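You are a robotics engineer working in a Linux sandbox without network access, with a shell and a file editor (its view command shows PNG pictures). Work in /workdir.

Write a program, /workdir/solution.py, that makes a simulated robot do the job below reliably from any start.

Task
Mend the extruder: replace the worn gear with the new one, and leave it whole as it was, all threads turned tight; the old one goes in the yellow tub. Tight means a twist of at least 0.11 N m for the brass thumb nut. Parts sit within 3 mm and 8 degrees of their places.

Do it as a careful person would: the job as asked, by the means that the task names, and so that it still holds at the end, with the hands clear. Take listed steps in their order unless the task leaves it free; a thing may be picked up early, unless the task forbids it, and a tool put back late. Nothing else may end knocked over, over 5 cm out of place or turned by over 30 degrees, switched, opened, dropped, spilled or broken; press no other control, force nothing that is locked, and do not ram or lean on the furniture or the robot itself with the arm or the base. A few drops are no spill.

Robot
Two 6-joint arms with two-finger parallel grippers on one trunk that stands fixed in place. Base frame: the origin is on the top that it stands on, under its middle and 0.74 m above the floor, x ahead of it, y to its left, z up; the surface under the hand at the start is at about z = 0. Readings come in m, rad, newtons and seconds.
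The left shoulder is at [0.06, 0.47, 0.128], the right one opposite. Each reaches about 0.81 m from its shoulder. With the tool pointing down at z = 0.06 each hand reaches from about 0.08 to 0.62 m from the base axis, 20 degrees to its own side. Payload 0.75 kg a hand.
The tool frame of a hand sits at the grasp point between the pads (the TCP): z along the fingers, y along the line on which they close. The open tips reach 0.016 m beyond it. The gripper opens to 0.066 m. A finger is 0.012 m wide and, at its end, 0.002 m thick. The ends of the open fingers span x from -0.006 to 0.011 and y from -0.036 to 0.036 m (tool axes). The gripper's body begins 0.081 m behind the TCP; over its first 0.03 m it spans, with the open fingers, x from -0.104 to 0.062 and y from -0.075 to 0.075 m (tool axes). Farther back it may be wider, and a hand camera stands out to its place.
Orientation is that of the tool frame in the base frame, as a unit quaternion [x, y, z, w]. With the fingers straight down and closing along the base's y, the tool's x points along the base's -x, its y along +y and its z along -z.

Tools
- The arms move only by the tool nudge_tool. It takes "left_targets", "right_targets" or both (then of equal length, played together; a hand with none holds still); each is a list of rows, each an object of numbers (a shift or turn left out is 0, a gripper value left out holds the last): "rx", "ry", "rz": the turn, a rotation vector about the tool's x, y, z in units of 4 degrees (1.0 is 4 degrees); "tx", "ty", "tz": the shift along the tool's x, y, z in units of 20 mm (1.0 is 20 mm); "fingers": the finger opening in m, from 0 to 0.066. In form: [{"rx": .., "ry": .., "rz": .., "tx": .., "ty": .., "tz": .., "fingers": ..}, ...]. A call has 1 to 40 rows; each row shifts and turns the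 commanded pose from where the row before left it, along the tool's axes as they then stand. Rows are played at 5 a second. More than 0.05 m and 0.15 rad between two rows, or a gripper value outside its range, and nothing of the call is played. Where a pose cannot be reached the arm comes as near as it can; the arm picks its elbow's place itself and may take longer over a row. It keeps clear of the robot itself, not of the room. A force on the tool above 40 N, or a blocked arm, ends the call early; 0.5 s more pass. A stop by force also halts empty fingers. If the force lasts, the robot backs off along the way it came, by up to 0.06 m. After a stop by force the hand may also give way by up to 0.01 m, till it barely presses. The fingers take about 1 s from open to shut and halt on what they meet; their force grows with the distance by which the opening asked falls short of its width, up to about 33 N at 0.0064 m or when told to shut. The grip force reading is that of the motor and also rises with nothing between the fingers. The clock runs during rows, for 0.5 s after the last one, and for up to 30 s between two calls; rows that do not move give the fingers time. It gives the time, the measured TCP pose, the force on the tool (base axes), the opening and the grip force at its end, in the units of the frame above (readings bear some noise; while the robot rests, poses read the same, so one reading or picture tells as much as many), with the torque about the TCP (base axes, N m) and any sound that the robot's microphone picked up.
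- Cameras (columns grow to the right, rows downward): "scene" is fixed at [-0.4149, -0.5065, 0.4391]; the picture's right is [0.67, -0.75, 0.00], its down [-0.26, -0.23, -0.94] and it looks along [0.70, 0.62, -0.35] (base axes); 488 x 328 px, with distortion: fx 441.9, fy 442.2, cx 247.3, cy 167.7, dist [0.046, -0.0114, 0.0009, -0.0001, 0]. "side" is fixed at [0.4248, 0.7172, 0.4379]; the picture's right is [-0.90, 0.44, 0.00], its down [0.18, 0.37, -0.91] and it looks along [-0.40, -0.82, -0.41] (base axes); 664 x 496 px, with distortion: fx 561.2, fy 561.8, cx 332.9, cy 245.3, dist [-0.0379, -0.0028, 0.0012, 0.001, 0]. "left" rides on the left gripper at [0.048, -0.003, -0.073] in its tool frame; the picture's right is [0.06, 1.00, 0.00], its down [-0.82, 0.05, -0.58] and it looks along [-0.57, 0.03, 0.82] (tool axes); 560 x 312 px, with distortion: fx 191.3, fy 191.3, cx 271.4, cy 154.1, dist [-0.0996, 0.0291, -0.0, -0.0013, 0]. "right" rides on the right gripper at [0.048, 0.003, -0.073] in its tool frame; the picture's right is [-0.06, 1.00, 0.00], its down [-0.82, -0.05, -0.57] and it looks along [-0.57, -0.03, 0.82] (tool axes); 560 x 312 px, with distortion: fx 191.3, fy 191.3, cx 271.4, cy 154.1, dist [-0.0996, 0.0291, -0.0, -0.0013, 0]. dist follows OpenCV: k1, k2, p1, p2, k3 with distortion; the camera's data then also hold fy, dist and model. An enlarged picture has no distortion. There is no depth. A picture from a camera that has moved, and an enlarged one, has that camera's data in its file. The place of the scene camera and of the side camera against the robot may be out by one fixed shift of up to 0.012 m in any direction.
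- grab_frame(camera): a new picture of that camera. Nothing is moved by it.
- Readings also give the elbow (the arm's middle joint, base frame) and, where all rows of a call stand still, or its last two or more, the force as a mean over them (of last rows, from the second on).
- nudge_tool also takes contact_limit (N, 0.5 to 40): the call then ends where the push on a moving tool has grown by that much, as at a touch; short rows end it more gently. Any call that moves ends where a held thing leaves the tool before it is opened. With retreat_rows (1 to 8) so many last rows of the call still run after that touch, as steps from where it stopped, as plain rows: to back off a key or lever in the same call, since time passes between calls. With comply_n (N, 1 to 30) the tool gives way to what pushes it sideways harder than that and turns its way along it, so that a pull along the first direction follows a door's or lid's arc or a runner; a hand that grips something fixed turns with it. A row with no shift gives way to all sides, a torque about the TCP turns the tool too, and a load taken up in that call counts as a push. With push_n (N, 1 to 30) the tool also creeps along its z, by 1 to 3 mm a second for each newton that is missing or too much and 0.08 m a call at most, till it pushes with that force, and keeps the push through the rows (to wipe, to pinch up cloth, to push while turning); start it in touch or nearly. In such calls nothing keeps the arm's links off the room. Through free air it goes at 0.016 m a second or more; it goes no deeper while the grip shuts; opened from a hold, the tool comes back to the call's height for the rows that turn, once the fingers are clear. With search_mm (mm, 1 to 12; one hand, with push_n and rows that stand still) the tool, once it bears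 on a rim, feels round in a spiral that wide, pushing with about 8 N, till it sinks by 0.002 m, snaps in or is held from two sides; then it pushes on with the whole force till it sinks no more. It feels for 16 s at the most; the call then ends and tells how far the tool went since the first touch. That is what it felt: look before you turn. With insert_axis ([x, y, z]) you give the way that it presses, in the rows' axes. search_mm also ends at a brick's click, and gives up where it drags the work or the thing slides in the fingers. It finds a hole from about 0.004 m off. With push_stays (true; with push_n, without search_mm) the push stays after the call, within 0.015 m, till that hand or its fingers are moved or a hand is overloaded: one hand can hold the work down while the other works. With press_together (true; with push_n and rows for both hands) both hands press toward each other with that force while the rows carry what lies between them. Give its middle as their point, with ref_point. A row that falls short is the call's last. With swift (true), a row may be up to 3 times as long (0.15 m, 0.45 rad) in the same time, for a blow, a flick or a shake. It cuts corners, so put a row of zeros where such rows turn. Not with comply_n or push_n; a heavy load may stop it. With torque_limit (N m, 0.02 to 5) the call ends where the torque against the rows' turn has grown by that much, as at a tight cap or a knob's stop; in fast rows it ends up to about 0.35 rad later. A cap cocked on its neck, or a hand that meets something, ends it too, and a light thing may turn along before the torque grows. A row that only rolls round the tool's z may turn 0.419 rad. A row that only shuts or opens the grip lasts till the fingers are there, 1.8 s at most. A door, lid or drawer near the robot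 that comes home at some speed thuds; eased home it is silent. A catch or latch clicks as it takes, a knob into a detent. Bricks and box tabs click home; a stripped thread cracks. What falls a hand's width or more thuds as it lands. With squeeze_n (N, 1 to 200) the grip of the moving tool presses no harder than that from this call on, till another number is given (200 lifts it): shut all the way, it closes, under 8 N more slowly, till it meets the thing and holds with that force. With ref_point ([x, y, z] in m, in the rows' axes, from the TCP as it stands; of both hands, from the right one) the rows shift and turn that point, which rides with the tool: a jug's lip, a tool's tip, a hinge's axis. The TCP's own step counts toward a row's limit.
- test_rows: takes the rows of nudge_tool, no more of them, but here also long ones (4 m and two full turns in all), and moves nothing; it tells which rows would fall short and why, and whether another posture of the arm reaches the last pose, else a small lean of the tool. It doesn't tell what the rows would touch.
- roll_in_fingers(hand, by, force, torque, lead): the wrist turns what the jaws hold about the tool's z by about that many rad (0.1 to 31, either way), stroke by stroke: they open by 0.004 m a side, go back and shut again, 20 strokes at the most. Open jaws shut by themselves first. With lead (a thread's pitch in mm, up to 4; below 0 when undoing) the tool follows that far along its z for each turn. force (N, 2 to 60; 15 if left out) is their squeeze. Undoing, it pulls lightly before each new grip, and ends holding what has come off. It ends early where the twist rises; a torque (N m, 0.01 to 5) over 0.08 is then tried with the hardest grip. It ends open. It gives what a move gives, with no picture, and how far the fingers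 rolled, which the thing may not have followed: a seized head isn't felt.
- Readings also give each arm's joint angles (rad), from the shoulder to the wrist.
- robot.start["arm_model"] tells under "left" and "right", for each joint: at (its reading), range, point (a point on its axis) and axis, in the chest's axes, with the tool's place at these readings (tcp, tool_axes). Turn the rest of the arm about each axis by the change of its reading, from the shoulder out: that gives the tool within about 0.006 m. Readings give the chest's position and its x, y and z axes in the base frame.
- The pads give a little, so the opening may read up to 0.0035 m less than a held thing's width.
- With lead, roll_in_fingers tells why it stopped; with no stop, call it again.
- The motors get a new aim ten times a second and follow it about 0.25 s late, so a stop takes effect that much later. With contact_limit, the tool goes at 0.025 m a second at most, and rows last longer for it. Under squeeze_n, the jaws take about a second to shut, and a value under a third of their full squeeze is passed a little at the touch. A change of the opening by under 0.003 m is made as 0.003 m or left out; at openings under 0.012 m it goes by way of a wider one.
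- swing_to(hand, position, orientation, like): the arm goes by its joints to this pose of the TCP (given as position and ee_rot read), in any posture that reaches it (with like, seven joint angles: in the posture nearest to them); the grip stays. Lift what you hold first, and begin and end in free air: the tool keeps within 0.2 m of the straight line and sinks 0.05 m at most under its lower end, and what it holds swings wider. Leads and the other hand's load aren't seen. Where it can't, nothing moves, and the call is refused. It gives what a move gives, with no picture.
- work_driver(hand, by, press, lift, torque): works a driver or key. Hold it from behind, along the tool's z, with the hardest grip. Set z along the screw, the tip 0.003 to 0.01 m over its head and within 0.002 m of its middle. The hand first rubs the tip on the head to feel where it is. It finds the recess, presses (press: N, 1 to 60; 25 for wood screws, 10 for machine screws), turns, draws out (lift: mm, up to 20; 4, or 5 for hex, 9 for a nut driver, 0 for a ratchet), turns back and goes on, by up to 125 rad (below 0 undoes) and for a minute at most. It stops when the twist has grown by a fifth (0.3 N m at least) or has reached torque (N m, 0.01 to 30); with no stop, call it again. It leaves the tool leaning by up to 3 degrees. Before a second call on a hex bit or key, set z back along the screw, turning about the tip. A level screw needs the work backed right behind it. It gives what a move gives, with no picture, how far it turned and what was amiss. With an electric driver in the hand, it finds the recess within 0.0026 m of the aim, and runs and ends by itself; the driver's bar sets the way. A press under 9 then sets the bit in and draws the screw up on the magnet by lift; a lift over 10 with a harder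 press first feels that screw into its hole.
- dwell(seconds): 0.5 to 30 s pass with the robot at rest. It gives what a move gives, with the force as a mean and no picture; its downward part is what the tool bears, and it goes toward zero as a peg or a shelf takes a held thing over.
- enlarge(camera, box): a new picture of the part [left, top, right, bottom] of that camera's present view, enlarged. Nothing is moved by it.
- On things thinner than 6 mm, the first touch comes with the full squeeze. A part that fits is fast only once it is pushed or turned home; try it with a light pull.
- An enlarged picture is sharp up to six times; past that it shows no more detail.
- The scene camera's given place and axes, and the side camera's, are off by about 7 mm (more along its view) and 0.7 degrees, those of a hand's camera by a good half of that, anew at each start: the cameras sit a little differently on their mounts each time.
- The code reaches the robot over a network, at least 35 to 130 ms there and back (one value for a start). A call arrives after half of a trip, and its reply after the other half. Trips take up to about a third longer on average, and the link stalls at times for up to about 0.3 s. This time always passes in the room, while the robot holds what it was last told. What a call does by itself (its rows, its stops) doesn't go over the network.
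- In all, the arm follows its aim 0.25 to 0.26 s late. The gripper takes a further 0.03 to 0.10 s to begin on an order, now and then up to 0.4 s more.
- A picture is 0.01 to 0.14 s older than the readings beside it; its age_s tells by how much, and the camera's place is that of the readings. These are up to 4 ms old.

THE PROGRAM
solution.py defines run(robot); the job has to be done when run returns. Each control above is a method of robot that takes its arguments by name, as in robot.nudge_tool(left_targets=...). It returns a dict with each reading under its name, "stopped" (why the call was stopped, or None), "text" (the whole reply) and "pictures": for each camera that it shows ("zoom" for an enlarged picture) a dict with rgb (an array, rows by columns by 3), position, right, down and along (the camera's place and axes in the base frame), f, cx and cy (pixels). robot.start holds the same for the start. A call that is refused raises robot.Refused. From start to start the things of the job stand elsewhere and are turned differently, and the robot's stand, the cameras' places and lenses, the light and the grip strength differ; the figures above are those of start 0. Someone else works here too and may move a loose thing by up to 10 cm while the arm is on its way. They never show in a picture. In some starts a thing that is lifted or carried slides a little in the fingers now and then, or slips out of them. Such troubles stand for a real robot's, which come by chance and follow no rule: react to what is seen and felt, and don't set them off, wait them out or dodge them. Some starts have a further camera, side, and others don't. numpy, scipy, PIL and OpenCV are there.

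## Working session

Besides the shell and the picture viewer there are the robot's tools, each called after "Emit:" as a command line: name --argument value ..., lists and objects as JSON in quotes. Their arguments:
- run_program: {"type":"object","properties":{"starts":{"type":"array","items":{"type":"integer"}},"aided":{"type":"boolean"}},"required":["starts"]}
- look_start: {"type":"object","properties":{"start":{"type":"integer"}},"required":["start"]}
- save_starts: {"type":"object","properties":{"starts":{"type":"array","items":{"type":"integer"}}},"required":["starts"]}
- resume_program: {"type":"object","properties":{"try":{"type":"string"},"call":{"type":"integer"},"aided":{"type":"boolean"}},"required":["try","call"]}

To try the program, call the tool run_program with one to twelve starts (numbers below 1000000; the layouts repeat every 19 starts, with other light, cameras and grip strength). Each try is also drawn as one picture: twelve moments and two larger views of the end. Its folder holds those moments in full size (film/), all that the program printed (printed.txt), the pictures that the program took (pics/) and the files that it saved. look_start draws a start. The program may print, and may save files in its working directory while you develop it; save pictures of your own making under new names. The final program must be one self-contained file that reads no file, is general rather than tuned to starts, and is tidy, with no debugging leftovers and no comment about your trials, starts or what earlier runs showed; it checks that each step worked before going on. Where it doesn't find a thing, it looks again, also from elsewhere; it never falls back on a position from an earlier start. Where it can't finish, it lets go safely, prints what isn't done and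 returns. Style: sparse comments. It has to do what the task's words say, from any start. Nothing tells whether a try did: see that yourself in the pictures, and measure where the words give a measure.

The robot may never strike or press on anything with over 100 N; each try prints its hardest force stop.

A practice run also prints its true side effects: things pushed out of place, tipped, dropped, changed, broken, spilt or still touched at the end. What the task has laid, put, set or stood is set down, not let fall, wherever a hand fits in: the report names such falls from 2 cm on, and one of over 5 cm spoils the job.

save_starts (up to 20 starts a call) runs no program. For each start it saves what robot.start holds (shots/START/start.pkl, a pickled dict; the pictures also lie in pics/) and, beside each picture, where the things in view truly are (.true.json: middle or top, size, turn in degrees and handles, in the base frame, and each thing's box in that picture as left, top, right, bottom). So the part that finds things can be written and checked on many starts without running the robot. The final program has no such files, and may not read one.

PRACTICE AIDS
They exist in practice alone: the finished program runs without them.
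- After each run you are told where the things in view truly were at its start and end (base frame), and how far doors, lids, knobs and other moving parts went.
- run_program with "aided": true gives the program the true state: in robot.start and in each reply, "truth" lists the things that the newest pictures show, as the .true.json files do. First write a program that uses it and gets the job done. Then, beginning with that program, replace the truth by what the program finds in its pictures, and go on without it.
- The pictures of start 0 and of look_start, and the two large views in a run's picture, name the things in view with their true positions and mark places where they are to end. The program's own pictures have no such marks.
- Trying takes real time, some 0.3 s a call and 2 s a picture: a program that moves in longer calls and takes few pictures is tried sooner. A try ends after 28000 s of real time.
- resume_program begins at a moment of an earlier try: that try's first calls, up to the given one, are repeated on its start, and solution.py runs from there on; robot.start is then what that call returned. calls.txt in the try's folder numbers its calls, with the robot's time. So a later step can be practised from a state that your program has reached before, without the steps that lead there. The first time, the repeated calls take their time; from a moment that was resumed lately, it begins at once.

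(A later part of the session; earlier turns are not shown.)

Emit:
run_program --starts '[38,42,43]'

```text
start 38: the program ran to its end; ended at 597 s after 368 calls; force stops 0; side effects: ex fan is still touched; picture: runs/018_start38/film.png
truly, at the start (base frame, m): extruder motor middle [0.184, -0.008, 0.053], turned -44.0 degrees; idler lever middle [0.19, -0.024, 0.06], turned -44.0 degrees; aluminium spacer middle [0.162, -0.008, 0.06], turned -44.0 degrees; heat sink middle [0.184, -0.008, 0.076], turned -44.0 degrees; cooling fan middle [0.184, -0.008, 0.087], turned -44.0 degrees; fan guard middle [0.184, -0.008, 0.095], turned -44.0 degrees; new gear middle [0.281, 0.289, 0.012], turned -87.0 degrees; brass thumb nut middle [0.162, -0.008, 0.104], turned -44.0 degrees; brass thumb nut middle [0.206, -0.007, 0.104], turned -44.0 degrees; worn gear middle [0.184, -0.008, 0.06], turned -44.0 degrees; yellow tub top [0.195, -0.211, 0.004], turned -97.0 degrees; extruder leaflet middle [0.424, -0.04, 0.133], turned -96.0 degrees; yellow tub middle [0.195, -0.211, 0.015], turned -97.0 degrees; spare part dish middle [0.281, 0.289, 0.006], turned -87.0 degrees; teal t-shirt middle [0.357, -0.502, 0.048], its own corners (two of the hem, then the upper outer ends) [[0.263, -0.511, 0.007], [0.367, -0.484, 0.006], [0.276, -0.632, 0.016], [0.288, -0.443, 0.005]], the middle of its top edge [0.467, -0.535, 0.009], 12% lying open; wash basket middle [0.365, -0.525, 0.043], turned -90.0 degrees
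truly, at the end (base frame, m): extruder motor middle [0.183, -0.008, 0.053], turned -43.0 degrees; idler lever middle [0.189, -0.025, 0.06], turned -43.0 degrees; aluminium spacer middle [0.161, -0.009, 0.06], turned -43.0 degrees; heat sink middle [0.03, -0.28, 0.006], turned -109.0 degrees; cooling fan middle [0.282, -0.255, 0.259], turned -89.0 degrees; fan guard middle [0.061, -0.218, 0.003], turned -120.0 degrees; new gear middle [0.183, -0.008, 0.06], turned -57.0 degrees; brass thumb nut middle [0.091, -0.157, 0.007], turned -87.0 degrees; brass thumb nut middle [0.117, 0.068, 0.007], turned -53.0 degrees; worn gear middle [0.196, -0.208, 0.012], turned -150.0 degrees; yellow tub top [0.196, -0.211, 0.004], turned -97.0 degrees; yellow tub middle [0.196, -0.211, 0.015], turned -97.0 degrees; spare part dish middle [0.281, 0.289, 0.006], turned -87.0 degrees; extruder leaflet middle [0.424, -0.04, 0.133], turned -96.0 degrees; teal t-shirt middle [0.357, -0.502, 0.048], its own corners (two of the hem, then the upper outer ends) [[0.263, -0.511, 0.007], [0.367, -0.484, 0.006], [0.276, -0.632, 0.016], [0.288, -0.443, 0.005]], the middle of its top edge [0.467, -0.535, 0.009], 12% lying open; wash basket middle [0.365, -0.525, 0.043], turned -90.0 degrees
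32.2 -298.2 1.2 y69.2 t0.3) d [-0.78 -0.09  0.91  0.16 -0.23  0.05]
 546 c329  settle 1 [-0.66  0.24 -0.35  0.17 -0.11  0.19]
 547 c330  grip R fan (132.2 -298.2 1.2 y69.2 t0.0)
 549 c331   -> True w 41.4 F [-0.1  1.4 -0.5] held (2.4 0.0 18.8 y-0.2 t179.9)
 550 c333  p076 fan ok sh 1.00 n 82 (131.5 -296.7 33.5 y68.9 t0.9) d [-0.22 -0.06  0.04  0.21 -0.29 -0.22]
 550 c333 put_on R fan
 556 c336  p077 extruder FAIL sh 0.61 n 73 (196.1 -2.2 0.8 y135.6 t0.6) d [-0.52  0.58 -0.99  0.68  0.29 -0.07]
 556 c336  find R extruder (196.1 -1.4 1.8 y135.7 t0.8) 130 (18, 4, 1, 90)
 560 c339   p079 extruder FAIL 
 562 c342   p081 extruder FAIL sh 0.54 n 61 (196.9 -2.4 1.1 y135.5 t0.5) d [-4.26 -2.83 -0.68 -0.36 -0.29 -0.24]
 562 c343   p082 extruder FAIL 
 566 c346   p084 extruder FAIL 
 566 c347   p085 extruder FAIL sh 0.25 n 15 (120.0 -129.1 1.8 y154.7 t0.0) d [11.36 15.57  0.    0.   -0.   18.96]
 571 c350   p087 extruder FAIL 
 576 c353   p089 extruder FAIL 
 581 c356   p091 extruder FAIL sh 0.19 n 61 (181.4 15.5 3.8 y134.8 t0.5) d [-1.61  2.14  2.03 -0.49 -0.13 -0.95]
 581 c357   p092 extruder FAIL 
 581 c358   p093 extruder FAIL sh 0.00 n 0 (177.7 -144.6 1.8 y-130.3 t0.0) d [-6.75 -0.    0.    0.    0.   -6.  ]
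 585 c361   p095 extruder FAIL sh 0.38 n 130 (197.2 -0.6 3.3 y-44.4 t1.3) d [-3.3  -3.27  1.57  0.69  1.05  9.93]
 590 c364   p097 extruder FAIL sh 0.37 n 125 (196.8 0.1 -0.6 y135.3 t0.6) d [-2.4   2.46 -2.33 -0.4  -0.45 -0.42]
 590 c365   p098 extruder FAIL sh 0.24 n 45 (196.9 -187.4 1.3 y170.7 t0.3) d [ 2.02  3.04 -0.43  0.03 -0.34 -5.02]
 596 c368   p100 extruder FAIL sh 0.10 n 33 (234.8 -10.3 4.3 y56.3 t0.9) d [-22.96  20.     2.51  -0.09   1.11 110.6 ]
Traceback (most recent call last):
  File "solution.py", line 1272, in run
    job.steps()[job.done](); job.done += 1
    ~~~~~~~~~~~~~~~~~~~~~^^
  File "solution.py", line 1152, in mount
    self.put_on(last, part)
    ~~~~~~~~~~~^^^^^^^^^^^^
  File "solution.py", line 1221, in g
    r = f(self, *a, **k)
  File "solution.py", line 1049, in put_on
    self.go_to_stand(arm, lambda: tool(TRAVEL - part.grip))
    ~~~~~~~~~~~~~~~~^^^^^^^^^^^^^^^^^^^^^^^^^^^^^^^^^^^^^^^
  File "solution.py", line 878, in go_to_stand
    seen = self.find(arm, self.stand_model(), self.stand, 130, (18, 4, 1, 90))
  File "solution.py", line 1221, in g
    r = f(self, *a, **k)
  File "solution.py", line 859, in find
    raise Trouble(f"the {model.name} is nowhere to be seen")
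<run_path>.Trouble: the extruder is nowhere to be seen

start 42: the program ran to its end; ended at 644 s after 434 calls; force stops 0; side effects: none; picture: runs/018_start42/film.png
truly, at the start (base frame, m): extruder motor middle [0.214, -0.04, 0.053], turned -102.0 degrees; idler lever middle [0.203, -0.053, 0.06], turned -102.0 degrees; aluminium spacer middle [0.202, -0.021, 0.06], turned -102.0 degrees; heat sink middle [0.214, -0.04, 0.076], turned -102.0 degrees; cooling fan middle [0.214, -0.04, 0.087], turned -102.0 degrees; fan guard middle [0.214, -0.04, 0.095], turned -102.0 degrees; new gear middle [0.289, 0.274, 0.012], turned -80.0 degrees; brass thumb nut middle [0.202, -0.021, 0.104], turned -102.0 degrees; brass thumb nut middle [0.226, -0.058, 0.104], turned -102.0 degrees; worn gear middle [0.214, -0.04, 0.06], turned -102.0 degrees; yellow tub top [0.245, -0.247, 0.004], turned -95.0 degrees; yellow tub middle [0.245, -0.247, 0.015], turned -95.0 degrees; extruder leaflet middle [0.49, -0.031, 0.133], turned -88.0 degrees; spare part dish middle [0.289, 0.274, 0.006], turned -80.0 degrees; teal t-shirt middle [0.407, -0.552, 0.048], its own corners (two of the hem, then the upper outer ends) [[0.313, -0.561, 0.007], [0.417, -0.534, 0.006], [0.326, -0.682, 0.016], [0.338, -0.493, 0.005]], the middle of its top edge [0.517, -0.585, 0.009], 12% lying open; wash basket middle [0.415, -0.575, 0.043], turned -90.0 degrees
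truly, at the end (base frame, m): extruder motor middle [0.213, -0.04, 0.053], turned -102.0 degrees; idler lever middle [0.202, -0.054, 0.06], turned -102.0 degrees; aluminium spacer middle [0.201, -0.022, 0.06], turned -102.0 degrees; heat sink middle [0.213, -0.04, 0.076], turned -102.0 degrees; cooling fan middle [0.213, -0.04, 0.087], turned -102.0 degrees; fan guard middle [0.127, -0.269, 0.021], turned 30.0 degrees; new gear middle [0.213, -0.04, 0.06], turned -107.0 degrees; brass thumb nut middle [0.154, 0.064, 0.007], turned -87.0 degrees; brass thumb nut middle [0.225, -0.059, 0.109], turned -144.0 degrees; worn gear middle [0.245, -0.242, 0.012], turned -162.0 degrees; yellow tub top [0.246, -0.246, 0.004], turned -95.0 degrees; yellow tub middle [0.246, -0.246, 0.015], turned -95.0 degrees; spare part dish middle [0.289, 0.274, 0.006], turned -80.0 degrees; extruder leaflet middle [0.49, -0.031, 0.133], turned -88.0 degrees; teal t-shirt middle [0.407, -0.552, 0.048], its own corners (two of the hem, then the upper outer ends) [[0.313, -0.561, 0.007], [0.417, -0.534, 0.006], [0.326, -0.682, 0.016], [0.338, -0.493, 0.005]], the middle of its top edge [0.517, -0.585, 0.009], 12% lying open; wash basket middle [0.415, -0.575, 0.043], turned -90.0 degrees
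   -0.06  0.   -0.   -0.  ]
 593 c397  p106 extruder ok sh 0.74 n 110 (205.0 -42.7 1.7 y78.0 t0.7) d [-0.18 -0.31  0.17  0.1  -0.08 -0.11]
 598 c400  settle 3 [-0.05 -0.   -0.98 -0.13  0.    0.21]
 599 c401  release R
 600 c402   -> (216.9 -63.3 105.4 y-107.6 t0.4) in stand (-16.4 -15.8 103.9 y174.4 t0.3) F [ 0.3 -0.1  0.2]
 600 c402 screw_on R thumb nut
 602 c404  p107 extruder FAIL sh 0.56 n 154 (204.6 -43.3 0.1 y77.9 t0.3) d [-0.64  0.35 -1.63  0.12  0.98 -0.12]
 607 c408  p108 extruder FAIL sh 0.61 n 163 (204.9 -42.5 1.1 y78.0 t0.7) d [ 0.2   0.19 -0.57 -0.1   0.03 -0.02]
 607 c408  find R extruder (205.0 -42.7 1.7 y78.0 t0.7) 130 (18, 4, 1, 90)
 609 c411   p110 extruder FAIL sh 0.38 n 116 (206.1 -37.9 2.6 y-101.8 t0.9) d [ -9.98 -15.97   0.95  -0.61   0.85  90.19]
 613 c414   p112 extruder FAIL sh 0.52 n 178 (203.5 -43.1 0.0 y78.4 t0.3) d [ 3.27 -1.54 -1.67 -0.07 -0.29  0.36]
 618 c417   p114 extruder FAIL sh 0.58 n 173 (205.2 -41.4 1.8 y78.3 t0.6) d [ 5.32  4.08  0.13 -0.04 -0.61  0.33]
 622 c420   p116 extruder FAIL sh 0.14 n 40 (215.2 -16.7 1.5 y168.3 t0.5) d [-19.9   13.36  -0.16   0.33   0.41 -59.75]
 627 c423   p118 extruder FAIL sh 0.40 n 111 (206.0 -43.1 -3.0 y78.7 t0.6) d [  1.82 -11.48  -4.7   -0.37  -0.44  -9.28]
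 632 c426   p120 extruder FAIL sh 0.18 n 59 (194.3 -19.2 -0.6 y168.2 t0.7) d [-17.17  19.36  -2.27   0.54   0.49  90.17]
 636 c429   p122 extruder FAIL sh 0.45 n 122 (207.0 -37.2 4.0 y78.2 t1.1) d [-4.18  3.26  2.32  0.39 -1.04  0.21]
 640 c432   p124 extruder FAIL sh 0.48 n 104 (203.9 -43.3 -0.6 y78.3 t0.4) d [ 3.23 -1.98 -2.33 -0.17 -0.4   0.26]
**k)
  File "solution.py", line 1107, in screw_on
    self.wind(arm, nut, max(THREAD - turned, 0) / 360 * PITCH, -STROKE / 2)
    ~~~~~~~~~^^^^^^^^^^^^^^^^^^^^^^^^^^^^^^^^^^^^^^^^^^^^^^^^^^^^^^^^^^^^^^
  File "solution.py", line 1074, in wind
    self.above_nut(arm, nut)
    ~~~~~~~~~~~~~~^^^^^^^^^^
  File "solution.py", line 1087, in above_nut
    self.go_to_stand(arm, lambda: nut.tool_at(self.stand @ nut.home, self.facing(arm, self.stand), 28))
    ~~~~~~~~~~~~~~~~^^^^^^^^^^^^^^^^^^^^^^^^^^^^^^^^^^^^^^^^^^^^^^^^^^^^^^^^^^^^^^^^^^^^^^^^^^^^^^^^^^^
  File "solution.py", line 878, in go_to_stand
    seen = self.find(arm, self.stand_model(), self.stand, 130, (18, 4, 1, 90))
  File "solution.py", line 1221, in g
    r = f(self, *a, **k)
  File "solution.py", line 859, in find
    raise Trouble(f"the {model.name} is nowhere to be seen")
<run_path>.Trouble: the extruder is nowhere to be seen

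start 43: the program ran to its end; ended at 587 s after 383 calls; force stops 0; side effects: ex guard is still touched; picture: runs/018_start43/film.png
truly, at the start (base frame, m): extruder motor middle [0.25, -0.054, 0.053], turned -102.0 degrees; idler lever middle [0.239, -0.067, 0.06], turned -102.0 degrees; aluminium spacer middle [0.238, -0.035, 0.06], turned -102.0 degrees; heat sink middle [0.25, -0.054, 0.076], turned -102.0 degrees; cooling fan middle [0.25, -0.054, 0.087], turned -102.0 degrees; fan guard middle [0.25, -0.054, 0.095], turned -102.0 degrees; new gear middle [0.128, 0.19, 0.012], turned -123.0 degrees; brass thumb nut middle [0.238, -0.035, 0.104], turned -102.0 degrees; brass thumb nut middle [0.262, -0.072, 0.104], turned -102.0 degrees; worn gear middle [0.25, -0.054, 0.06], turned -102.0 degrees; yellow tub top [0.225, -0.266, 0.004], turned -111.0 degrees; extruder leaflet middle [0.43, 0.005, 0.133], turned -90.0 degrees; yellow tub middle [0.225, -0.266, 0.015], turned -111.0 degrees; spare part dish middle [0.128, 0.19, 0.006], turned -123.0 degrees; teal t-shirt middle [0.307, -0.552, 0.048], its own corners (two of the hem, then the upper outer ends) [[0.213, -0.561, 0.007], [0.317, -0.534, 0.006], [0.226, -0.682, 0.016], [0.238, -0.493, 0.005]], the middle of its top edge [0.417, -0.585, 0.009], 12% lying open; wash basket middle [0.315, -0.575, 0.043], turned -90.0 degrees
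truly, at the end (base frame, m): extruder motor middle [0.25, -0.056, 0.053], turned -103.0 degrees; idler lever middle [0.24, -0.068, 0.06], turned -103.0 degrees; aluminium spacer middle [0.239, -0.037, 0.06], turned -103.0 degrees; heat sink middle [0.25, -0.056, 0.076], turned -103.0 degrees; cooling fan middle [0.251, -0.055, 0.087], turned -103.0 degrees; fan guard middle [0.121, -0.244, 0.234], turned -104.0 degrees; new gear middle [0.251, -0.055, 0.06], turned -116.0 degrees; brass thumb nut middle [0.196, 0.05, 0.007], turned -86.0 degrees; brass thumb nut middle [0.149, -0.144, 0.007], turned -48.0 degrees; worn gear middle [0.225, -0.263, 0.012], turned -162.0 degrees; yellow tub top [0.225, -0.266, 0.004], turned -111.0 degrees; yellow tub middle [0.225, -0.266, 0.015], turned -111.0 degrees; spare part dish middle [0.128, 0.19, 0.006], turned -123.0 degrees; teal t-shirt middle [0.307, -0.552, 0.048], its own corners (two of the hem, then the upper outer ends) [[0.213, -0.561, 0.007], [0.317, -0.534, 0.006], [0.226, -0.682, 0.016], [0.238, -0.493, 0.005]], the middle of its top edge [0.417, -0.585, 0.009], 12% lying open; extruder leaflet middle [0.43, 0.005, 0.133], turned -90.0 degrees; wash basket middle [0.315, -0.575, 0.043], turned -90.0 degrees
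0.06]
 521 c335 put_on R guard
 526 c338  p087 extruder ok sh 0.99 n 133 (245.0 -59.9 1.2 y77.0 t0.2) d [-0.29 -0.16 -0.43  0.4   0.82  0.2 ]
 528 c340  p088 guard ok sh 0.98 n 142 (245.5 -61.0 116.6 y77.1 t0.7) d [-0.05 -0.02  0.03  0.47 -0.17  0.11]
 528 c341  p089 extruder ok sh 0.93 n 121 (245.1 -59.9 0.8 y76.9 t0.3) d [ 0.1  -0.08 -0.35 -0.04  0.18 -0.15]
 531 c343  settle 2 [ 0.31 -0.03 -0.26  0.1   0.2   0.24]
 534 c345  release R
 535 c346   -> (245.1 -59.8 92.3 y77.0 t0.5) in stand (-0.4 0.3 91.5 y0.1 t0.2) F [-3.3 -5.9 -2.3]
 535 c346 pick_up R thumb nut
 542 c351  p090 thumb nut FAIL sh 0.59 n 57 (143.7 -149.4 0.2 y-46.1 t0.0) d [-0.19  0.34 -0.48  0.01  0.01 -0.  ]
 542 c351  find R thumb nut (143.6 -149.8 0.7 y-46.1 t0.0) 120
 547 c355   p092 thumb nut ok sh 0.80 n 77 (143.3 -148.5 0.4 y-46.1 t0.1) d [-1.09  0.68 -0.32 -0.02  0.06 -0.  ]
 552 c358  p093 thumb nut FAIL sh 0.60 n 58 (143.5 -149.6 -0.5 y-46.1 t0.1) d [ 0.88 -0.58 -0.83  0.05  0.02 -0.  ]
 552 c358  find R thumb nut (143.3 -148.5 0.4 y-46.1 t0.0) 120
 557 c362   p095 thumb nut ok sh 0.76 n 73 (143.2 -149.0 0.7 y-46.1 t0.0) d [ 0.23 -0.44  0.35 -0.01 -0.02 -0.  ]
 562 c365  p096 thumb nut FAIL sh 0.61 n 59 (143.3 -149.1 -0.2 y-46.1 t0.1) d [ 0.12  0.04 -0.86  0.05  0.02 -0.  ]
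 562 c365  find R thumb nut (143.2 -149.0 0.7 y-46.1 t0.0) 120
 567 c369   p098 thumb nut ok sh 0.81 n 78 (143.4 -148.3 0.7 y-46.1 t0.1) d [-0.33  0.61  0.01 -0.03  0.06  0.  ]
 572 c372  p099 thumb nut FAIL sh 0.59 n 57 (143.6 -149.4 0.2 y-46.1 t0.0) d [ 0.97 -0.58 -0.57  0.01  0.01 -0.  ]
 572 c372  find R thumb nut (143.4 -148.3 0.7 y-46.1 t0.0) 120
 577 c376   p101 thumb nut ok sh 0.82 n 79 (143.4 -147.8 0.2 y-46.1 t0.0) d [-0.44  0.38 -0.48  0.01  0.04  0.  ]
 582 c379  p102 thumb nut FAIL sh 0.58 n 56 (143.3 -149.3 -0.3 y-46.1 t0.1) d [ 1.04 -1.12 -0.57  0.07  0.02 -0.  ]
 582 c379  find R thumb nut (143.4 -147.8 0.2 y-46.1 t0.0) 120
 587 c383   p104 thumb nut ok sh 0.79 n 76 (143.3 -148.2 0.7 y-46.1 t0.0) d [ 0.32 -0.33  0.44 -0.01 -0.   -0.  ]
Traceback (most recent call last):
  File "solution.py", line 1272, in run
    job.steps()[job.done](); job.done += 1
    ~~~~~~~~~~~~~~~~~~~~~^^
  File "solution.py", line 1149, in mount
    self.pick_up(first, part)
    ~~~~~~~~~~~~^^^^^^^^^^^^^
  File "solution.py", line 1221, in g
    r = f(self, *a, **k)
  File "solution.py", line 1031, in pick_up
    raise Trouble(f"the {part.name} can't be picked up")
<run_path>.Trouble: the thumb nut can't be picked up
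```

```bash
cd /workdir && grep -v " roll " runs/018_start38/printed.txt | cut -c1-150 | head -190
```

```text
   2 c2   survey
  13 c8    find L extruder (220.0 0.0 0.0 y-0.0 t0.0) 210 (24, 15, 4, 90)
  16 c11    p004 extruder ok sh 0.91 n 281 (168.4 -6.3 1.5 y137.9 t3.8) d [ 2.38  1.14  1.54  3.44 -1.72 -2.13]
  23 c13   p005 extruder ok sh 0.93 n 308 (198.9 7.4 7.1 y138.1 t0.8) d [ 0.44 -0.72  6.32 -0.95  0.21 -0.25]
  26 c15   p006 extruder ok sh 0.88 n 300 (194.7 -1.3 2.0 y137.6 t0.6) d [-0.44  2.28  0.7   0.79 -0.27  0.24]
  29 c17   p007 extruder ok sh 0.91 n 271 (197.9 -2.8 -0.0 y137.6 t0.5) d [-1.81 -0.54 -1.07 -0.23  0.53  0.15]
  37 c25   find R extruder (197.8 -2.3 -0.0 y137.7 t0.4) 110 (24, 15, 4, 90)
  40 c28    p013 extruder ok sh 0.83 n 253 (173.4 13.8 12.9 y133.7 t4.8) d [-1.13  2.48 12.9  -1.28 -4.65 -3.97]
  44 c30   p014 extruder ok sh 0.85 n 282 (190.9 -18.2 4.2 y133.2 t0.5) d [3.27 3.75 3.15 0.6  0.49 0.13]
  48 c32   p015 extruder ok sh 0.85 n 288 (191.6 -14.6 2.2 y134.9 t0.8) d [-0.91 -0.95  1.17 -0.59  0.64  0.03]
  51 c34   p016 extruder ok sh 0.85 n 281 (189.9 -13.2 0.8 y134.6 t0.3) d [ 0.19 -0.28 -0.13  0.04 -0.35 -0.25]
  56 c38   find_tray dish
  56 c38    find L dish (220.0 250.0 0.0 y-0.0 t0.0) 200
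  57 c41     p020 dish ok sh 1.00 n 56 (287.6 298.4 3.9 y4.5 t0.7) d [ 1.59  3.36  3.9  -0.72  0.13  4.47]
  57 c41   find_tray yellow tub
  59 c42    find R yellow tub (220.0 -250.0 0.0 y-0.0 t0.0) 200
  60 c45     p022 yellow tub ok sh 1.00 n 64 (203.9 -203.7 1.6 y81.6 t0.9) d [ 1.61 -1.65  1.57  0.27  0.86  1.56]
  60 c45  unscrew R thumb nut
  67 c48   p023 extruder ok sh 0.86 n 264 (197.1 -3.5 -0.6 y134.7 t0.6) d [-0.4   1.33 -1.17  0.51  0.4   0.11]
  71 c50   p024 extruder ok sh 0.92 n 267 (196.7 -3.4 0.5 y135.2 t0.6) d [0.12 0.16 0.96 0.09 0.07 0.45]
  72 c52   p025 extruder ok sh 0.96 n 244 (196.9 -2.5 0.3 y134.8 t0.3) d [ 0.17 -0.56 -0.11 -0.17 -0.12 -0.41]
  74 c53   settle 1 [ 0.03 -0.72 -0.11 -0.11  0.   -0.03]
  74 c53   grip R thumb nut (174.8 -1.8 98.2 y134.8 t0.3)
  75 c54    -> True w 18.8 F [ -2.3 -10.7  -0.7] held (1.3 0.0 20.9 y138.7 t179.6)
  83 c57   p026 extruder ok sh 0.96 n 231 (196.4 -2.7 0.1 y135.2 t0.4) d [ 0.03  0.54 -0.07  0.15  0.08  0.37]
  86 c59   settle 2 [ 0.64  0.4   1.59  0.34 -0.01 -0.11]
  86 c59   grip R thumb nut (174.4 -1.9 98.7 y135.2 t0.4)
  88 c60    -> True w 18.6 F [-0.5 -6.2  0.2] held (0.6 0.0 18.9 y139.3 t179.5)
  96 c63   p027 extruder ok sh 0.97 n 236 (196.4 -2.6 0.0 y135.2 t0.4) d [-0.03  0.06 -0.08  0.01 -0.03 -0.05]
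 102 c67   settle 4 [ 0.   -0.38 -0.41  0.12  0.14 -0.11]
 102 c67   grip R thumb nut (174.4 -2.0 99.3 y135.2 t0.3)
 104 c68    -> True w 18.2 F [1.2 0.4 0.2] held (0.1 0.0 21.7 y139.0 t179.8)
 111 c71   p028 extruder ok sh 0.96 n 240 (196.6 -2.1 0.1 y135.4 t0.3) d [ 0.07 -0.38  0.1  -0.05 -0.02  0.2 ]
 116 c74   settle 3 [-0.02 -0.03 -0.71 -0.34  0.23 -0.05]
 116 c74   grip R thumb nut (174.6 -1.8 100.0 y135.4 t0.2)
 117 c75    -> True w 18.6 F [-0.4 -4.7 -0.8] held (0.6 0.0 21.0 y139.1 t179.8)
 126 c78   p029 extruder ok sh 0.96 n 240 (196.5 -2.6 -0.1 y134.9 t0.3) d [-0.37  0.5  -0.19  0.02  0.03 -0.49]
 128 c79   settle 1 [ 0.23 -0.2  -0.01 -0.17  0.12 -0.02]
 128 c79   grip R thumb nut (174.5 -2.1 100.5 y134.9 t0.3)
 129 c80    -> True w 18.6 F [ -2.5 -10.7  -0.1] held (1.5 0.0 20.4 y139.2 t179.6)
 137 c83   p030 extruder ok sh 0.94 n 236 (196.8 -2.1 0.0 y135.2 t0.3) d [ 0.09 -0.67  0.09 -0.13  0.06  0.34]
 138 c84   settle 1 [-0.3  -0.18  0.62  0.23 -0.16 -0.02]
 138 c84   grip R thumb nut (174.6 -1.8 101.2 y135.2 t0.2)
 140 c85    -> True w 18.4 F [ -2.8 -11.3  -0.2] held (1.8 0.0 20.6 y139.4 t179.3)
 148 c88   p031 extruder ok sh 0.96 n 240 (195.8 -2.6 0.2 y136.0 t0.3) d [0.26 1.12 0.18 0.07 0.01 0.76]
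 152 c91   settle 3 [-0.11 -0.08  0.71 -0.    0.22  0.1 ]
 152 c91   grip R thumb nut (173.7 -2.5 102.0 y136.0 t0.3)
 154 c92    -> True w 18.6 F [-0.2 -3.8 -0.9] held (1.2 0.0 19.6 y138.3 t179.9)
 160 c95  spot_for thumb nut [R]
 160 c95   -> (100.0 -150.0 0.0 y54.1 t0.0)
 160 c95  set_down R (100.0 -150.0 0.0 y54.1 t0.0)
 166 c99   p032 thumb nut ok sh 1.00 n 65 (101.1 -149.2 129.5 y-83.7 t0.3) d [-0.29  0.38 -0.78 -0.   -0.   -0.  ]
 171 c101  release R
 172 c102   -> (101.3 -148.7 0.1 y-84.1 t0.4) in stand (-33.6 170.8 -0.5 y139.9 t0.6) F [ 0.2 -3.2 -3.1]
 174 c104  p033 thumb nut ok sh 0.99 n 95 (101.1 -148.5 -0.4 y-84.1 t0.0) d [-0.27 -0.13 -0.47 -0.    0.01 -0.  ]
 174 c104 unscrew R thumb nut
 181 c108  p034 extruder ok sh 0.87 n 230 (195.4 -1.6 0.2 y135.4 t0.4) d [ 0.9  -0.48  0.03  0.   -0.64 -0.54]
 184 c110  p035 extruder ok sh 0.96 n 266 (195.9 -2.7 0.5 y136.0 t0.4) d [-0.96  0.63  0.34  0.29  0.56  0.49]
 186 c112  p036 extruder ok sh 0.91 n 201 (195.5 -2.1 0.3 y135.8 t0.3) d [ 0.66 -0.07 -0.15 -0.06 -0.1  -0.19]
 189 c114  settle 2 [ 0.13 -0.71  1.64 -0.26 -0.12 -0.22]
 189 c114  grip R thumb nut (217.7 -1.2 98.2 y135.8 t0.3)
 190 c115   -> True w 18.8 F [ -3.3 -12.7   0. ] held (1.0 0.0 19.5 y134.2 t179.6)
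 198 c118  p037 extruder ok sh 0.92 n 206 (195.7 -2.6 -0.1 y136.2 t0.3) d [-0.54  0.36 -0.4  -0.03  0.02  0.37]
 205 c122  settle 4 [-0.3  -0.2   1.08 -0.05  0.03 -0.18]
 205 c122  grip R thumb nut (217.8 -1.7 98.5 y136.2 t0.2)
 206 c123   -> True w 18.6 F [-0.8 -2.9 -0.2] held (1.5 0.0 20.1 y133.6 t179.8)
 214 c126  p038 extruder ok sh 0.92 n 210 (195.6 -2.2 -0.2 y136.1 t0.2) d [ 0.31 -0.19 -0.1  -0.03 -0.11 -0.02]
 222 c131  settle 5 [-0.37  0.47 -0.06 -0.04 -0.14  0.14]
 222 c131  grip R thumb nut (217.8 -1.6 99.0 y136.1 t0.2)
 223 c132   -> True w 18.6 F [-3.  -8.4 -0.9] held (2.1 0.0 21.9 y133.3 t179.5)
 231 c135  p039 extruder ok sh 0.94 n 218 (195.7 -1.9 -0.1 y136.1 t0.2) d [ 0.12 -0.3   0.15 -0.03  0.05 -0.07]
 237 c139  settle 4 [ 0.75 -0.13 -1.29 -0.08  0.13  0.13]
 237 c139  grip R thumb nut (217.9 -1.3 99.8 y136.1 t0.2)
 239 c140   -> True w 18.8 F [-0.4 -0.5 -1.4] held (-0.5 0.0 21.9 y133.0 t179.8)
 247 c143  p040 extruder ok sh 0.94 n 189 (195.6 -2.2 -0.3 y136.0 t0.3) d [-0.05  0.37 -0.27  0.09 -0.07 -0.08]
 250 c145  settle 2 [ 0.22 -0.24 -1.43 -0.02 -0.18 -0.01]
 250 c145  grip R thumb nut (217.9 -1.6 100.2 y136.0 t0.3)
 252 c146   -> True w 18.6 F [ -3.  -10.8  -0.2] held (1.6 0.0 21.9 y133.4 t179.6)
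 260 c149  p041 extruder ok sh 0.95 n 223 (195.7 -2.0 -0.0 y136.2 t0.2) d [ 0.02 -0.23  0.28 -0.03 -0.05  0.15]
 261 c150  settle 1 [ 0.08 -0.25  1.58  0.21 -0.16 -0.22]
 261 c150  grip R thumb nut (218.1 -1.4 101.1 y136.2 t0.2)
 263 c151   -> True w 18.4 F [ 0.1 -0.4  3. ] held (1.3 0.0 20.1 y133.3 t179.6)
 271 c154  p042 extruder ok sh 0.91 n 211 (195.5 -2.1 -0.3 y136.1 t0.3) d [ 0.13  0.24 -0.27  0.07 -0.1  -0.08]
 273 c155  settle 1 [-0.15 -0.52  1.21 -0.08 -0.16  0.13]
 273 c155  grip R thumb nut (218.1 -1.6 101.4 y136.1 t0.3)
 274 c156   -> True w 18.8 F [-0.2 -1.8  0.4] held (1.2 0.0 18.9 y132.9 t179.7)
 284 c160  p043 extruder ok sh 0.94 n 219 (196.1 -2.9 -0.1 y136.0 t0.2) d [-0.88  0.24  0.18 -0.02  0.2  -0.03]
 290 c164  settle 4 [-0.73  0.22  2.07  0.09 -0.06 -0.04]
 290 c164  grip R thumb nut (218.3 -2.2 102.1 y136.0 t0.2)
 291 c165   -> True w 18.6 F [0.7 1.2 0.3] held (1.5 0.0 18.4 y133.4 t179.8)
 297 c168 spot_for thumb nut [R]
 297 c168  -> (130.0 75.0 0.0 y113.4 t0.0)
 297 c168 set_down R (130.0 75.0 0.0 y113.4 t0.0)
 303 c172  p044 thumb nut ok sh 1.00 n 62 (130.2 72.9 134.7 y-19.6 t0.1) d [ 0.08 -0.   -0.86 -0.   -0.   -0.  ]
 308 c174  release R
 309 c175   -> (130.9 75.3 -0.1 y-19.6 t0.1) in stand (101.2 -11.0 0.0 y-155.6 t0.2) F [-1.2  2.6  0.6]
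 311 c177  p045 thumb nut ok sh 1.00 n 96 (131.0 75.4 -0.5 y-19.6 t0.0) d [ 0.1   0.06 -0.4   0.02 -0.    0.  ]
 311 c177 take_off R guard
 317 c181  p046 extruder ok sh 0.93 n 270 (194.9 -0.9 0.2 y135.5 t0.4) d [ 2.23 -0.64  0.28 -0.18 -0.41 -0.52]
 319 c183  p047 extruder ok sh 0.95 n 259 (196.3 -1.4 0.8 y135.6 t0.1) d [-1.27 -0.57  0.67 -0.02  0.29  0.08]
 320 c184  settle 1 [ 0.47  0.1  -0.75  0.26 -0.1   0.18]
 322 c186  grip R guard (196.5 -1.4 92.8 y135.6 t0.1)
 324 c187   -> True w 41.4 F [-0.4 -0.6  0.2] held (2.9 0.0 18.0 y0.4 t179.8)
 326 c188 spot_for guard [R]
 326 c188  -> (70.0 -210.0 0.0 y59.6 t0.0)
 326 c188 set_down R (70.0 -210.0 0.0 y59.6 t0.0)
 331 c191  p048 guard ok sh 0.92 n 133 (71.7 -212.2 134.5 y59.4 t0.4) d [ 0.26 -0.08 -0.57 -0.02 -0.01 -0.09]
 336 c193  release R
 337 c194   -> (70.5 -209.1 0.2 y59.0 t0.4) in stand (-55.5 236.5 -0.7 y-76.6 t0.4) F [-1.2  0.5 -4. ]
 339 c196  p049 guard ok sh 0.81 n 132 (71.1 -208.4 0.3 y59.1 t0.1) d [ 0.95 -0.07  0.16  0.06  0.11  0.03]
 339 c196 take_off R fan
 346 c200  p050 extruder ok sh 0.87 n 205 (196.4 -1.7 0.5 y135.4 t0.4) d [-0.3   0.17 -0.33 -0.07 -0.26 -0.17]
 348 c202  p051 extruder ok sh 0.88 n 190 (196.4 -1.7 0.4 y135.6 t0.2) d [ 0.09  0.02 -0.08  0.    0.14  0.16]
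 355 c207  settle 5 [-0.36  0.35 -0.91 -0.13 -0.13  0.08]
 356 c208  grip R fan (196.6 -1.9 82.3 y135.6 t0.2)
 358 c209   -> True w 41.4 F [ 0.  -0.2 -0.4] held (1.1 0.0 18.7 y0.1 t179.6)
 361 c210 spot_for fan [R]
 361 c210  -> (130.0 -300.0 0.0 y68.8 t0.0)
 361 c210 set_down R (130.0 -300.0 0.0 y68.8 t0.0)
 366 c213  p052 fan ok sh 0.99 n 80 (133.0 -298.8 130.8 y68.8 t1.0) d [ 0.48 -0.03  0.03  0.38  0.11 -0.18]
 371 c215  release R
 372 c216   -> (132.0 -298.6 0.7 y69.1 t0.6) in stand (-161.7 257.2 1.1 y-66.5 t0.6) F [-1.7  1.5 -0.2]
 374 c218  p053 fan ok sh 0.98 n 98 (131.9 -298.3 0.8 y69.2 t0.3) d [ 0.23  0.11  0.11  0.01 -0.29  0.06]
 374 c218 take_off R heat sink
 381 c222  p054 extruder ok sh 0.91 n 318 (197.4 -2.0 0.8 y135.3 t0.3) d [-0.95 -0.42  0.47 -0.24  0.13 -0.32]
 383 c224  p055 extruder ok sh 0.92 n 294 (196.4 -1.3 0.6 y135.7 t0.3) d [ 1.21  0.19 -0.2   0.17 -0.23  0.41]
 390 c229  settle 5 [ 0.57 -0.44 -0.33  0.07  0.33  0.05]
 392 c230  grip R heat sink (196.6 -1.6 70.6 y135.7 t0.3)
 393 c231   -> True w 39.5 F [0.1 1.3 2.1] held (2.8 0.0 22.8 y0.2 t179.7)
 397 c232 spot_for heat sink [R]
 397 c232  -> (40.0 -270.0 0.0 y68.5 t0.0)
 397 c232 set_down R (40.0 -270.0 0.0 y68.5 t0.0)
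 402 c235  p056 heat sink ok sh 0.77 n 144 (43.4 -272.2 127.5 y68.1 t0.3) d [ 0.19  0.07 -0.34  0.17  0.17 -0.07]
 407 c237  release R
 408 c238   -> (41.4 -268.5 0.5 y68.2 t0.8) in stand (-75.7 299.5 0.7 y-67.5 t0.6) F [-1.6  2.1 -2.2]
 410 c240  p057 heat sink ok sh 0.90 n 184 (41.7 -268.7 0.7 y68.2 t0.1) d [-0.07 -0.38  0.24  0.03  0.14  0.01]
 410 c240 take_off R worn gear
 418 c244  p058 extruder ok sh 0.84 n 215 (196.3 -1.8 0.7 y135.5 t0.3) d [-0.2   0.44  0.18 -0.02  0.03 -0.2 ]
 420 c246  p059 extruder ok sh 0.84 n 178 (195.9 -1.4 1.4 y135.9 t0.1) d [ 0.55  0.06  0.65 -0.01  0.28  0.34]
 426 c250  settle 4 [ 0.42 -0.37  0.68 -0.13  0.    0.01]
 429 c252  grip R worn gear (195.8 -1.4 53.3 y135.9 t0.1)
 430 c253   -> True w 11.2 F [-2.5 -8.8 -0.2] held (3.0 0.0 23.3 y33.0 t179.9)
 432 c254 set_down R (203.9 -203.7 4.0 y62.0 t0.0)
 439 c257  p060 worn gear ok sh 1.00 n 34 (202.3 -205.9 122.7 y29.1 t0.4) d [-0.67 -0.56 -0.29  0.01  0.    0.  ]
 443 c259  release R
 445 c260   -> (204.8 -202.4 5.1 y29.1 t0.5) in stand (-146.4 138.1 4.0 y-106.8 t0.4) F [-2.1 -1.7  0.1]
 446 c262  p061 worn gear ok sh 1.00 n 72 (205.0 -202.1 5.6 y29.1 t0.3) d [ 0.34  0.11  0.47 -0.27  0.04  0.  ]
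 446 c262 pick_up L new gear
 457 c268  p062 new gear ok sh 1.00 n 90 (288.6 296.6 6.1 y4.5 t0.2) d [ 0.9  -1.8  -1.8  -0.14 -0.16 -0.  ]
 459 c270  p063 new gear ok sh 1.00 n 90 (288.6 296.7 6.8 y4.5 t0.0) d [ 0.01  0.06  0.7  -0.04 -0.01 -0.  ]
 467 c275  settle 5 [-0.01 -0.   -0.41  0.03 -0.12 -0.16]
 469 c276  grip L new gear (288.6 296.7 6.8 y4.5 t0.0)
 470 c277   -> True w 11.0 F [-3.6  3.2  0.6] held (3.6 0.0 23.5 y-41.6 t179.7)
 471 c279  p064 new gear ok sh 1.00 n 44 (288.5 295.5 34.6 y4.4 t0.1) d [-0.22  0.15 -0.93 -0.02 -0.03  0.  ]
 471 c279 put_on L new gear
 477 c282  p065 extruder ok sh 0.81 n 169 (195.5 -0.4 1.3 y138.0 t0.9) d [ 0.94 -0.4   0.01 -0.56 -0.6   2.15]
 479 c284  p066 new gear FAIL sh 0.73 n 33 (194.8 -0.8 74.3 y32.4 t1.2) d [ 0.09 -0.    0.23  0.    0.01 -0.  ]
 479 c285  p067 extruder ok sh 0.84 n 162 (196.0 -0.9 1.6 y138.1 t0.6) d [-0.72 -0.03  0.3   0.28  0.18  0.08]
 481 c286  settle 1 [-0.17  0.    1.12 -0.05 -0.19  0.4 ]
 484 c288  release L
 485 c289   -> (195.7 -1.5 53.0 y32.6 t0.6) in stand (0.2 0.4 51.4 y-105.5 t0.0) F [-1.1  2.4  1.2]
 485 c289 pick_up R heat sink
 498 c295  p068 heat sink ok sh 0.93 n 189 (41.3 -268.4 1.3 y68.0 t0.5) d [ 0.1   0.54  0.58  0.12  0.49 -0.13]
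 500 c297  p069 heat sink ok sh 0.90 n 184 (41.6 -268.8 1.1 y68.2 t0.2) d [-0.26 -0.43 -0.21 -0.16 -0.11  0.15]
 504 c299  settle 2 [-0.39 -0.02 -0.41 -0.11 -0.26  0.15]
 505 c300  grip R heat sink (41.6 -268.8 1.1 y68.2 t0.0)
 507 c301   -> True w 41.4 F [-0.9 -4.1  1. ] held (3.1 0.0 18.6 y0.7 t179.8)
 508 c303  p070 heat sink FAIL sh 0.21 n 39 (38.9 -271.6 29.5 y69.1 t3.2) d [-3.71  2.89 -1.9   2.1  -2.29  0.86]
 508 c303 put_on R heat sink
 510 c304  STOPPED right stopped in row 1 (right hand): the held thing left the tool; the commanded pose is now the measured one F [ 0.3  2.5 -0.6] w 
 514 c307  p071 extruder ok sh 0.76 n 71 (195.9 -1.8 0.8 y135.6 t1.1) d [-0.51  0.8  -0.83 -0.11 -0.59 -2.45]
 515 c309  p072 heat sink FAIL sh 0.17 n 17 (199.1 -8.3 113.6 y135.3 t1.2) d [-6.21  0.18  0.09 -0.86  1.82  0.23]
 515 c310  p073 extruder ok sh 0.75 n 82 (196.1 -1.4 1.8 y135.7 t0.8) d [ 0.07 -0.45  0.97  0.21  0.23  0.06]
 528 c318  settle 8 [-1.7   0.35 -0.37  0.12  0.25 -0.03]
 532 c320  release R
 534 c321   -> (196.1 -1.5 72.6 y135.9 t0.9) in stand (0.9 -0.3 70.8 y0.2 t0.2) F [1.8 5.6 3.1]
 534 c321 pick_up R fan
 542 c326  p074 fan ok sh 1.00 n 100 (132.4 -297.4 0.3 y69.1 t0.8) d [ 0.98 -0.09 -0.54 -0.03 -0.83 -0.03]
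 544 c328  p075 fan ok sh 0.91 n 91 (132.2 -298.2 1.2 y69.2 t0.3) d [-0.78 -0.09  0.91  0.16 -0.23  0.05]
 546 c329  settle 1 [-0.66  0.24 -0.35  0.17 -0.11  0.19]
 547 c330  grip R fan (132.2 -298.2 1.2 y69.2 t0.0)
 549 c331   -> True w 41.4 F [-0.1  1.4 -0.5] held (2.4 0.0 18.8 y-0.2 t179.9)
 550 c333  p076 fan ok sh 1.00 n 82 (131.5 -296.7 33.5 y68.9 t0.9) d [-0.22 -0.06  0.04  0.21 -0.29 -0.22]
 550 c333 put_on R fan
 556 c336  p077 extruder FAIL sh 0.61 n 73 (196.1 -2.2 0.8 y135.6 t0.6) d [-0.52  0.58 -0.99  0.68  0.29 -0.07]
 556 c336  find R extruder (196.1 -1.4 1.8 y135.7 t0.8) 130 (18, 4, 1, 90)
 560 c339   p079 extruder FAIL 
 562 c342   p081 extruder FAIL sh 0.54 n 61 (196.9 -2.4 1.1 y135.5 t0.5) d [-4.26 -2.83 -0.68 -0.36 -0.29 -0.24]
 562 c343   p082 extruder FAIL 
 566 c346   p084 extruder FAIL 
```

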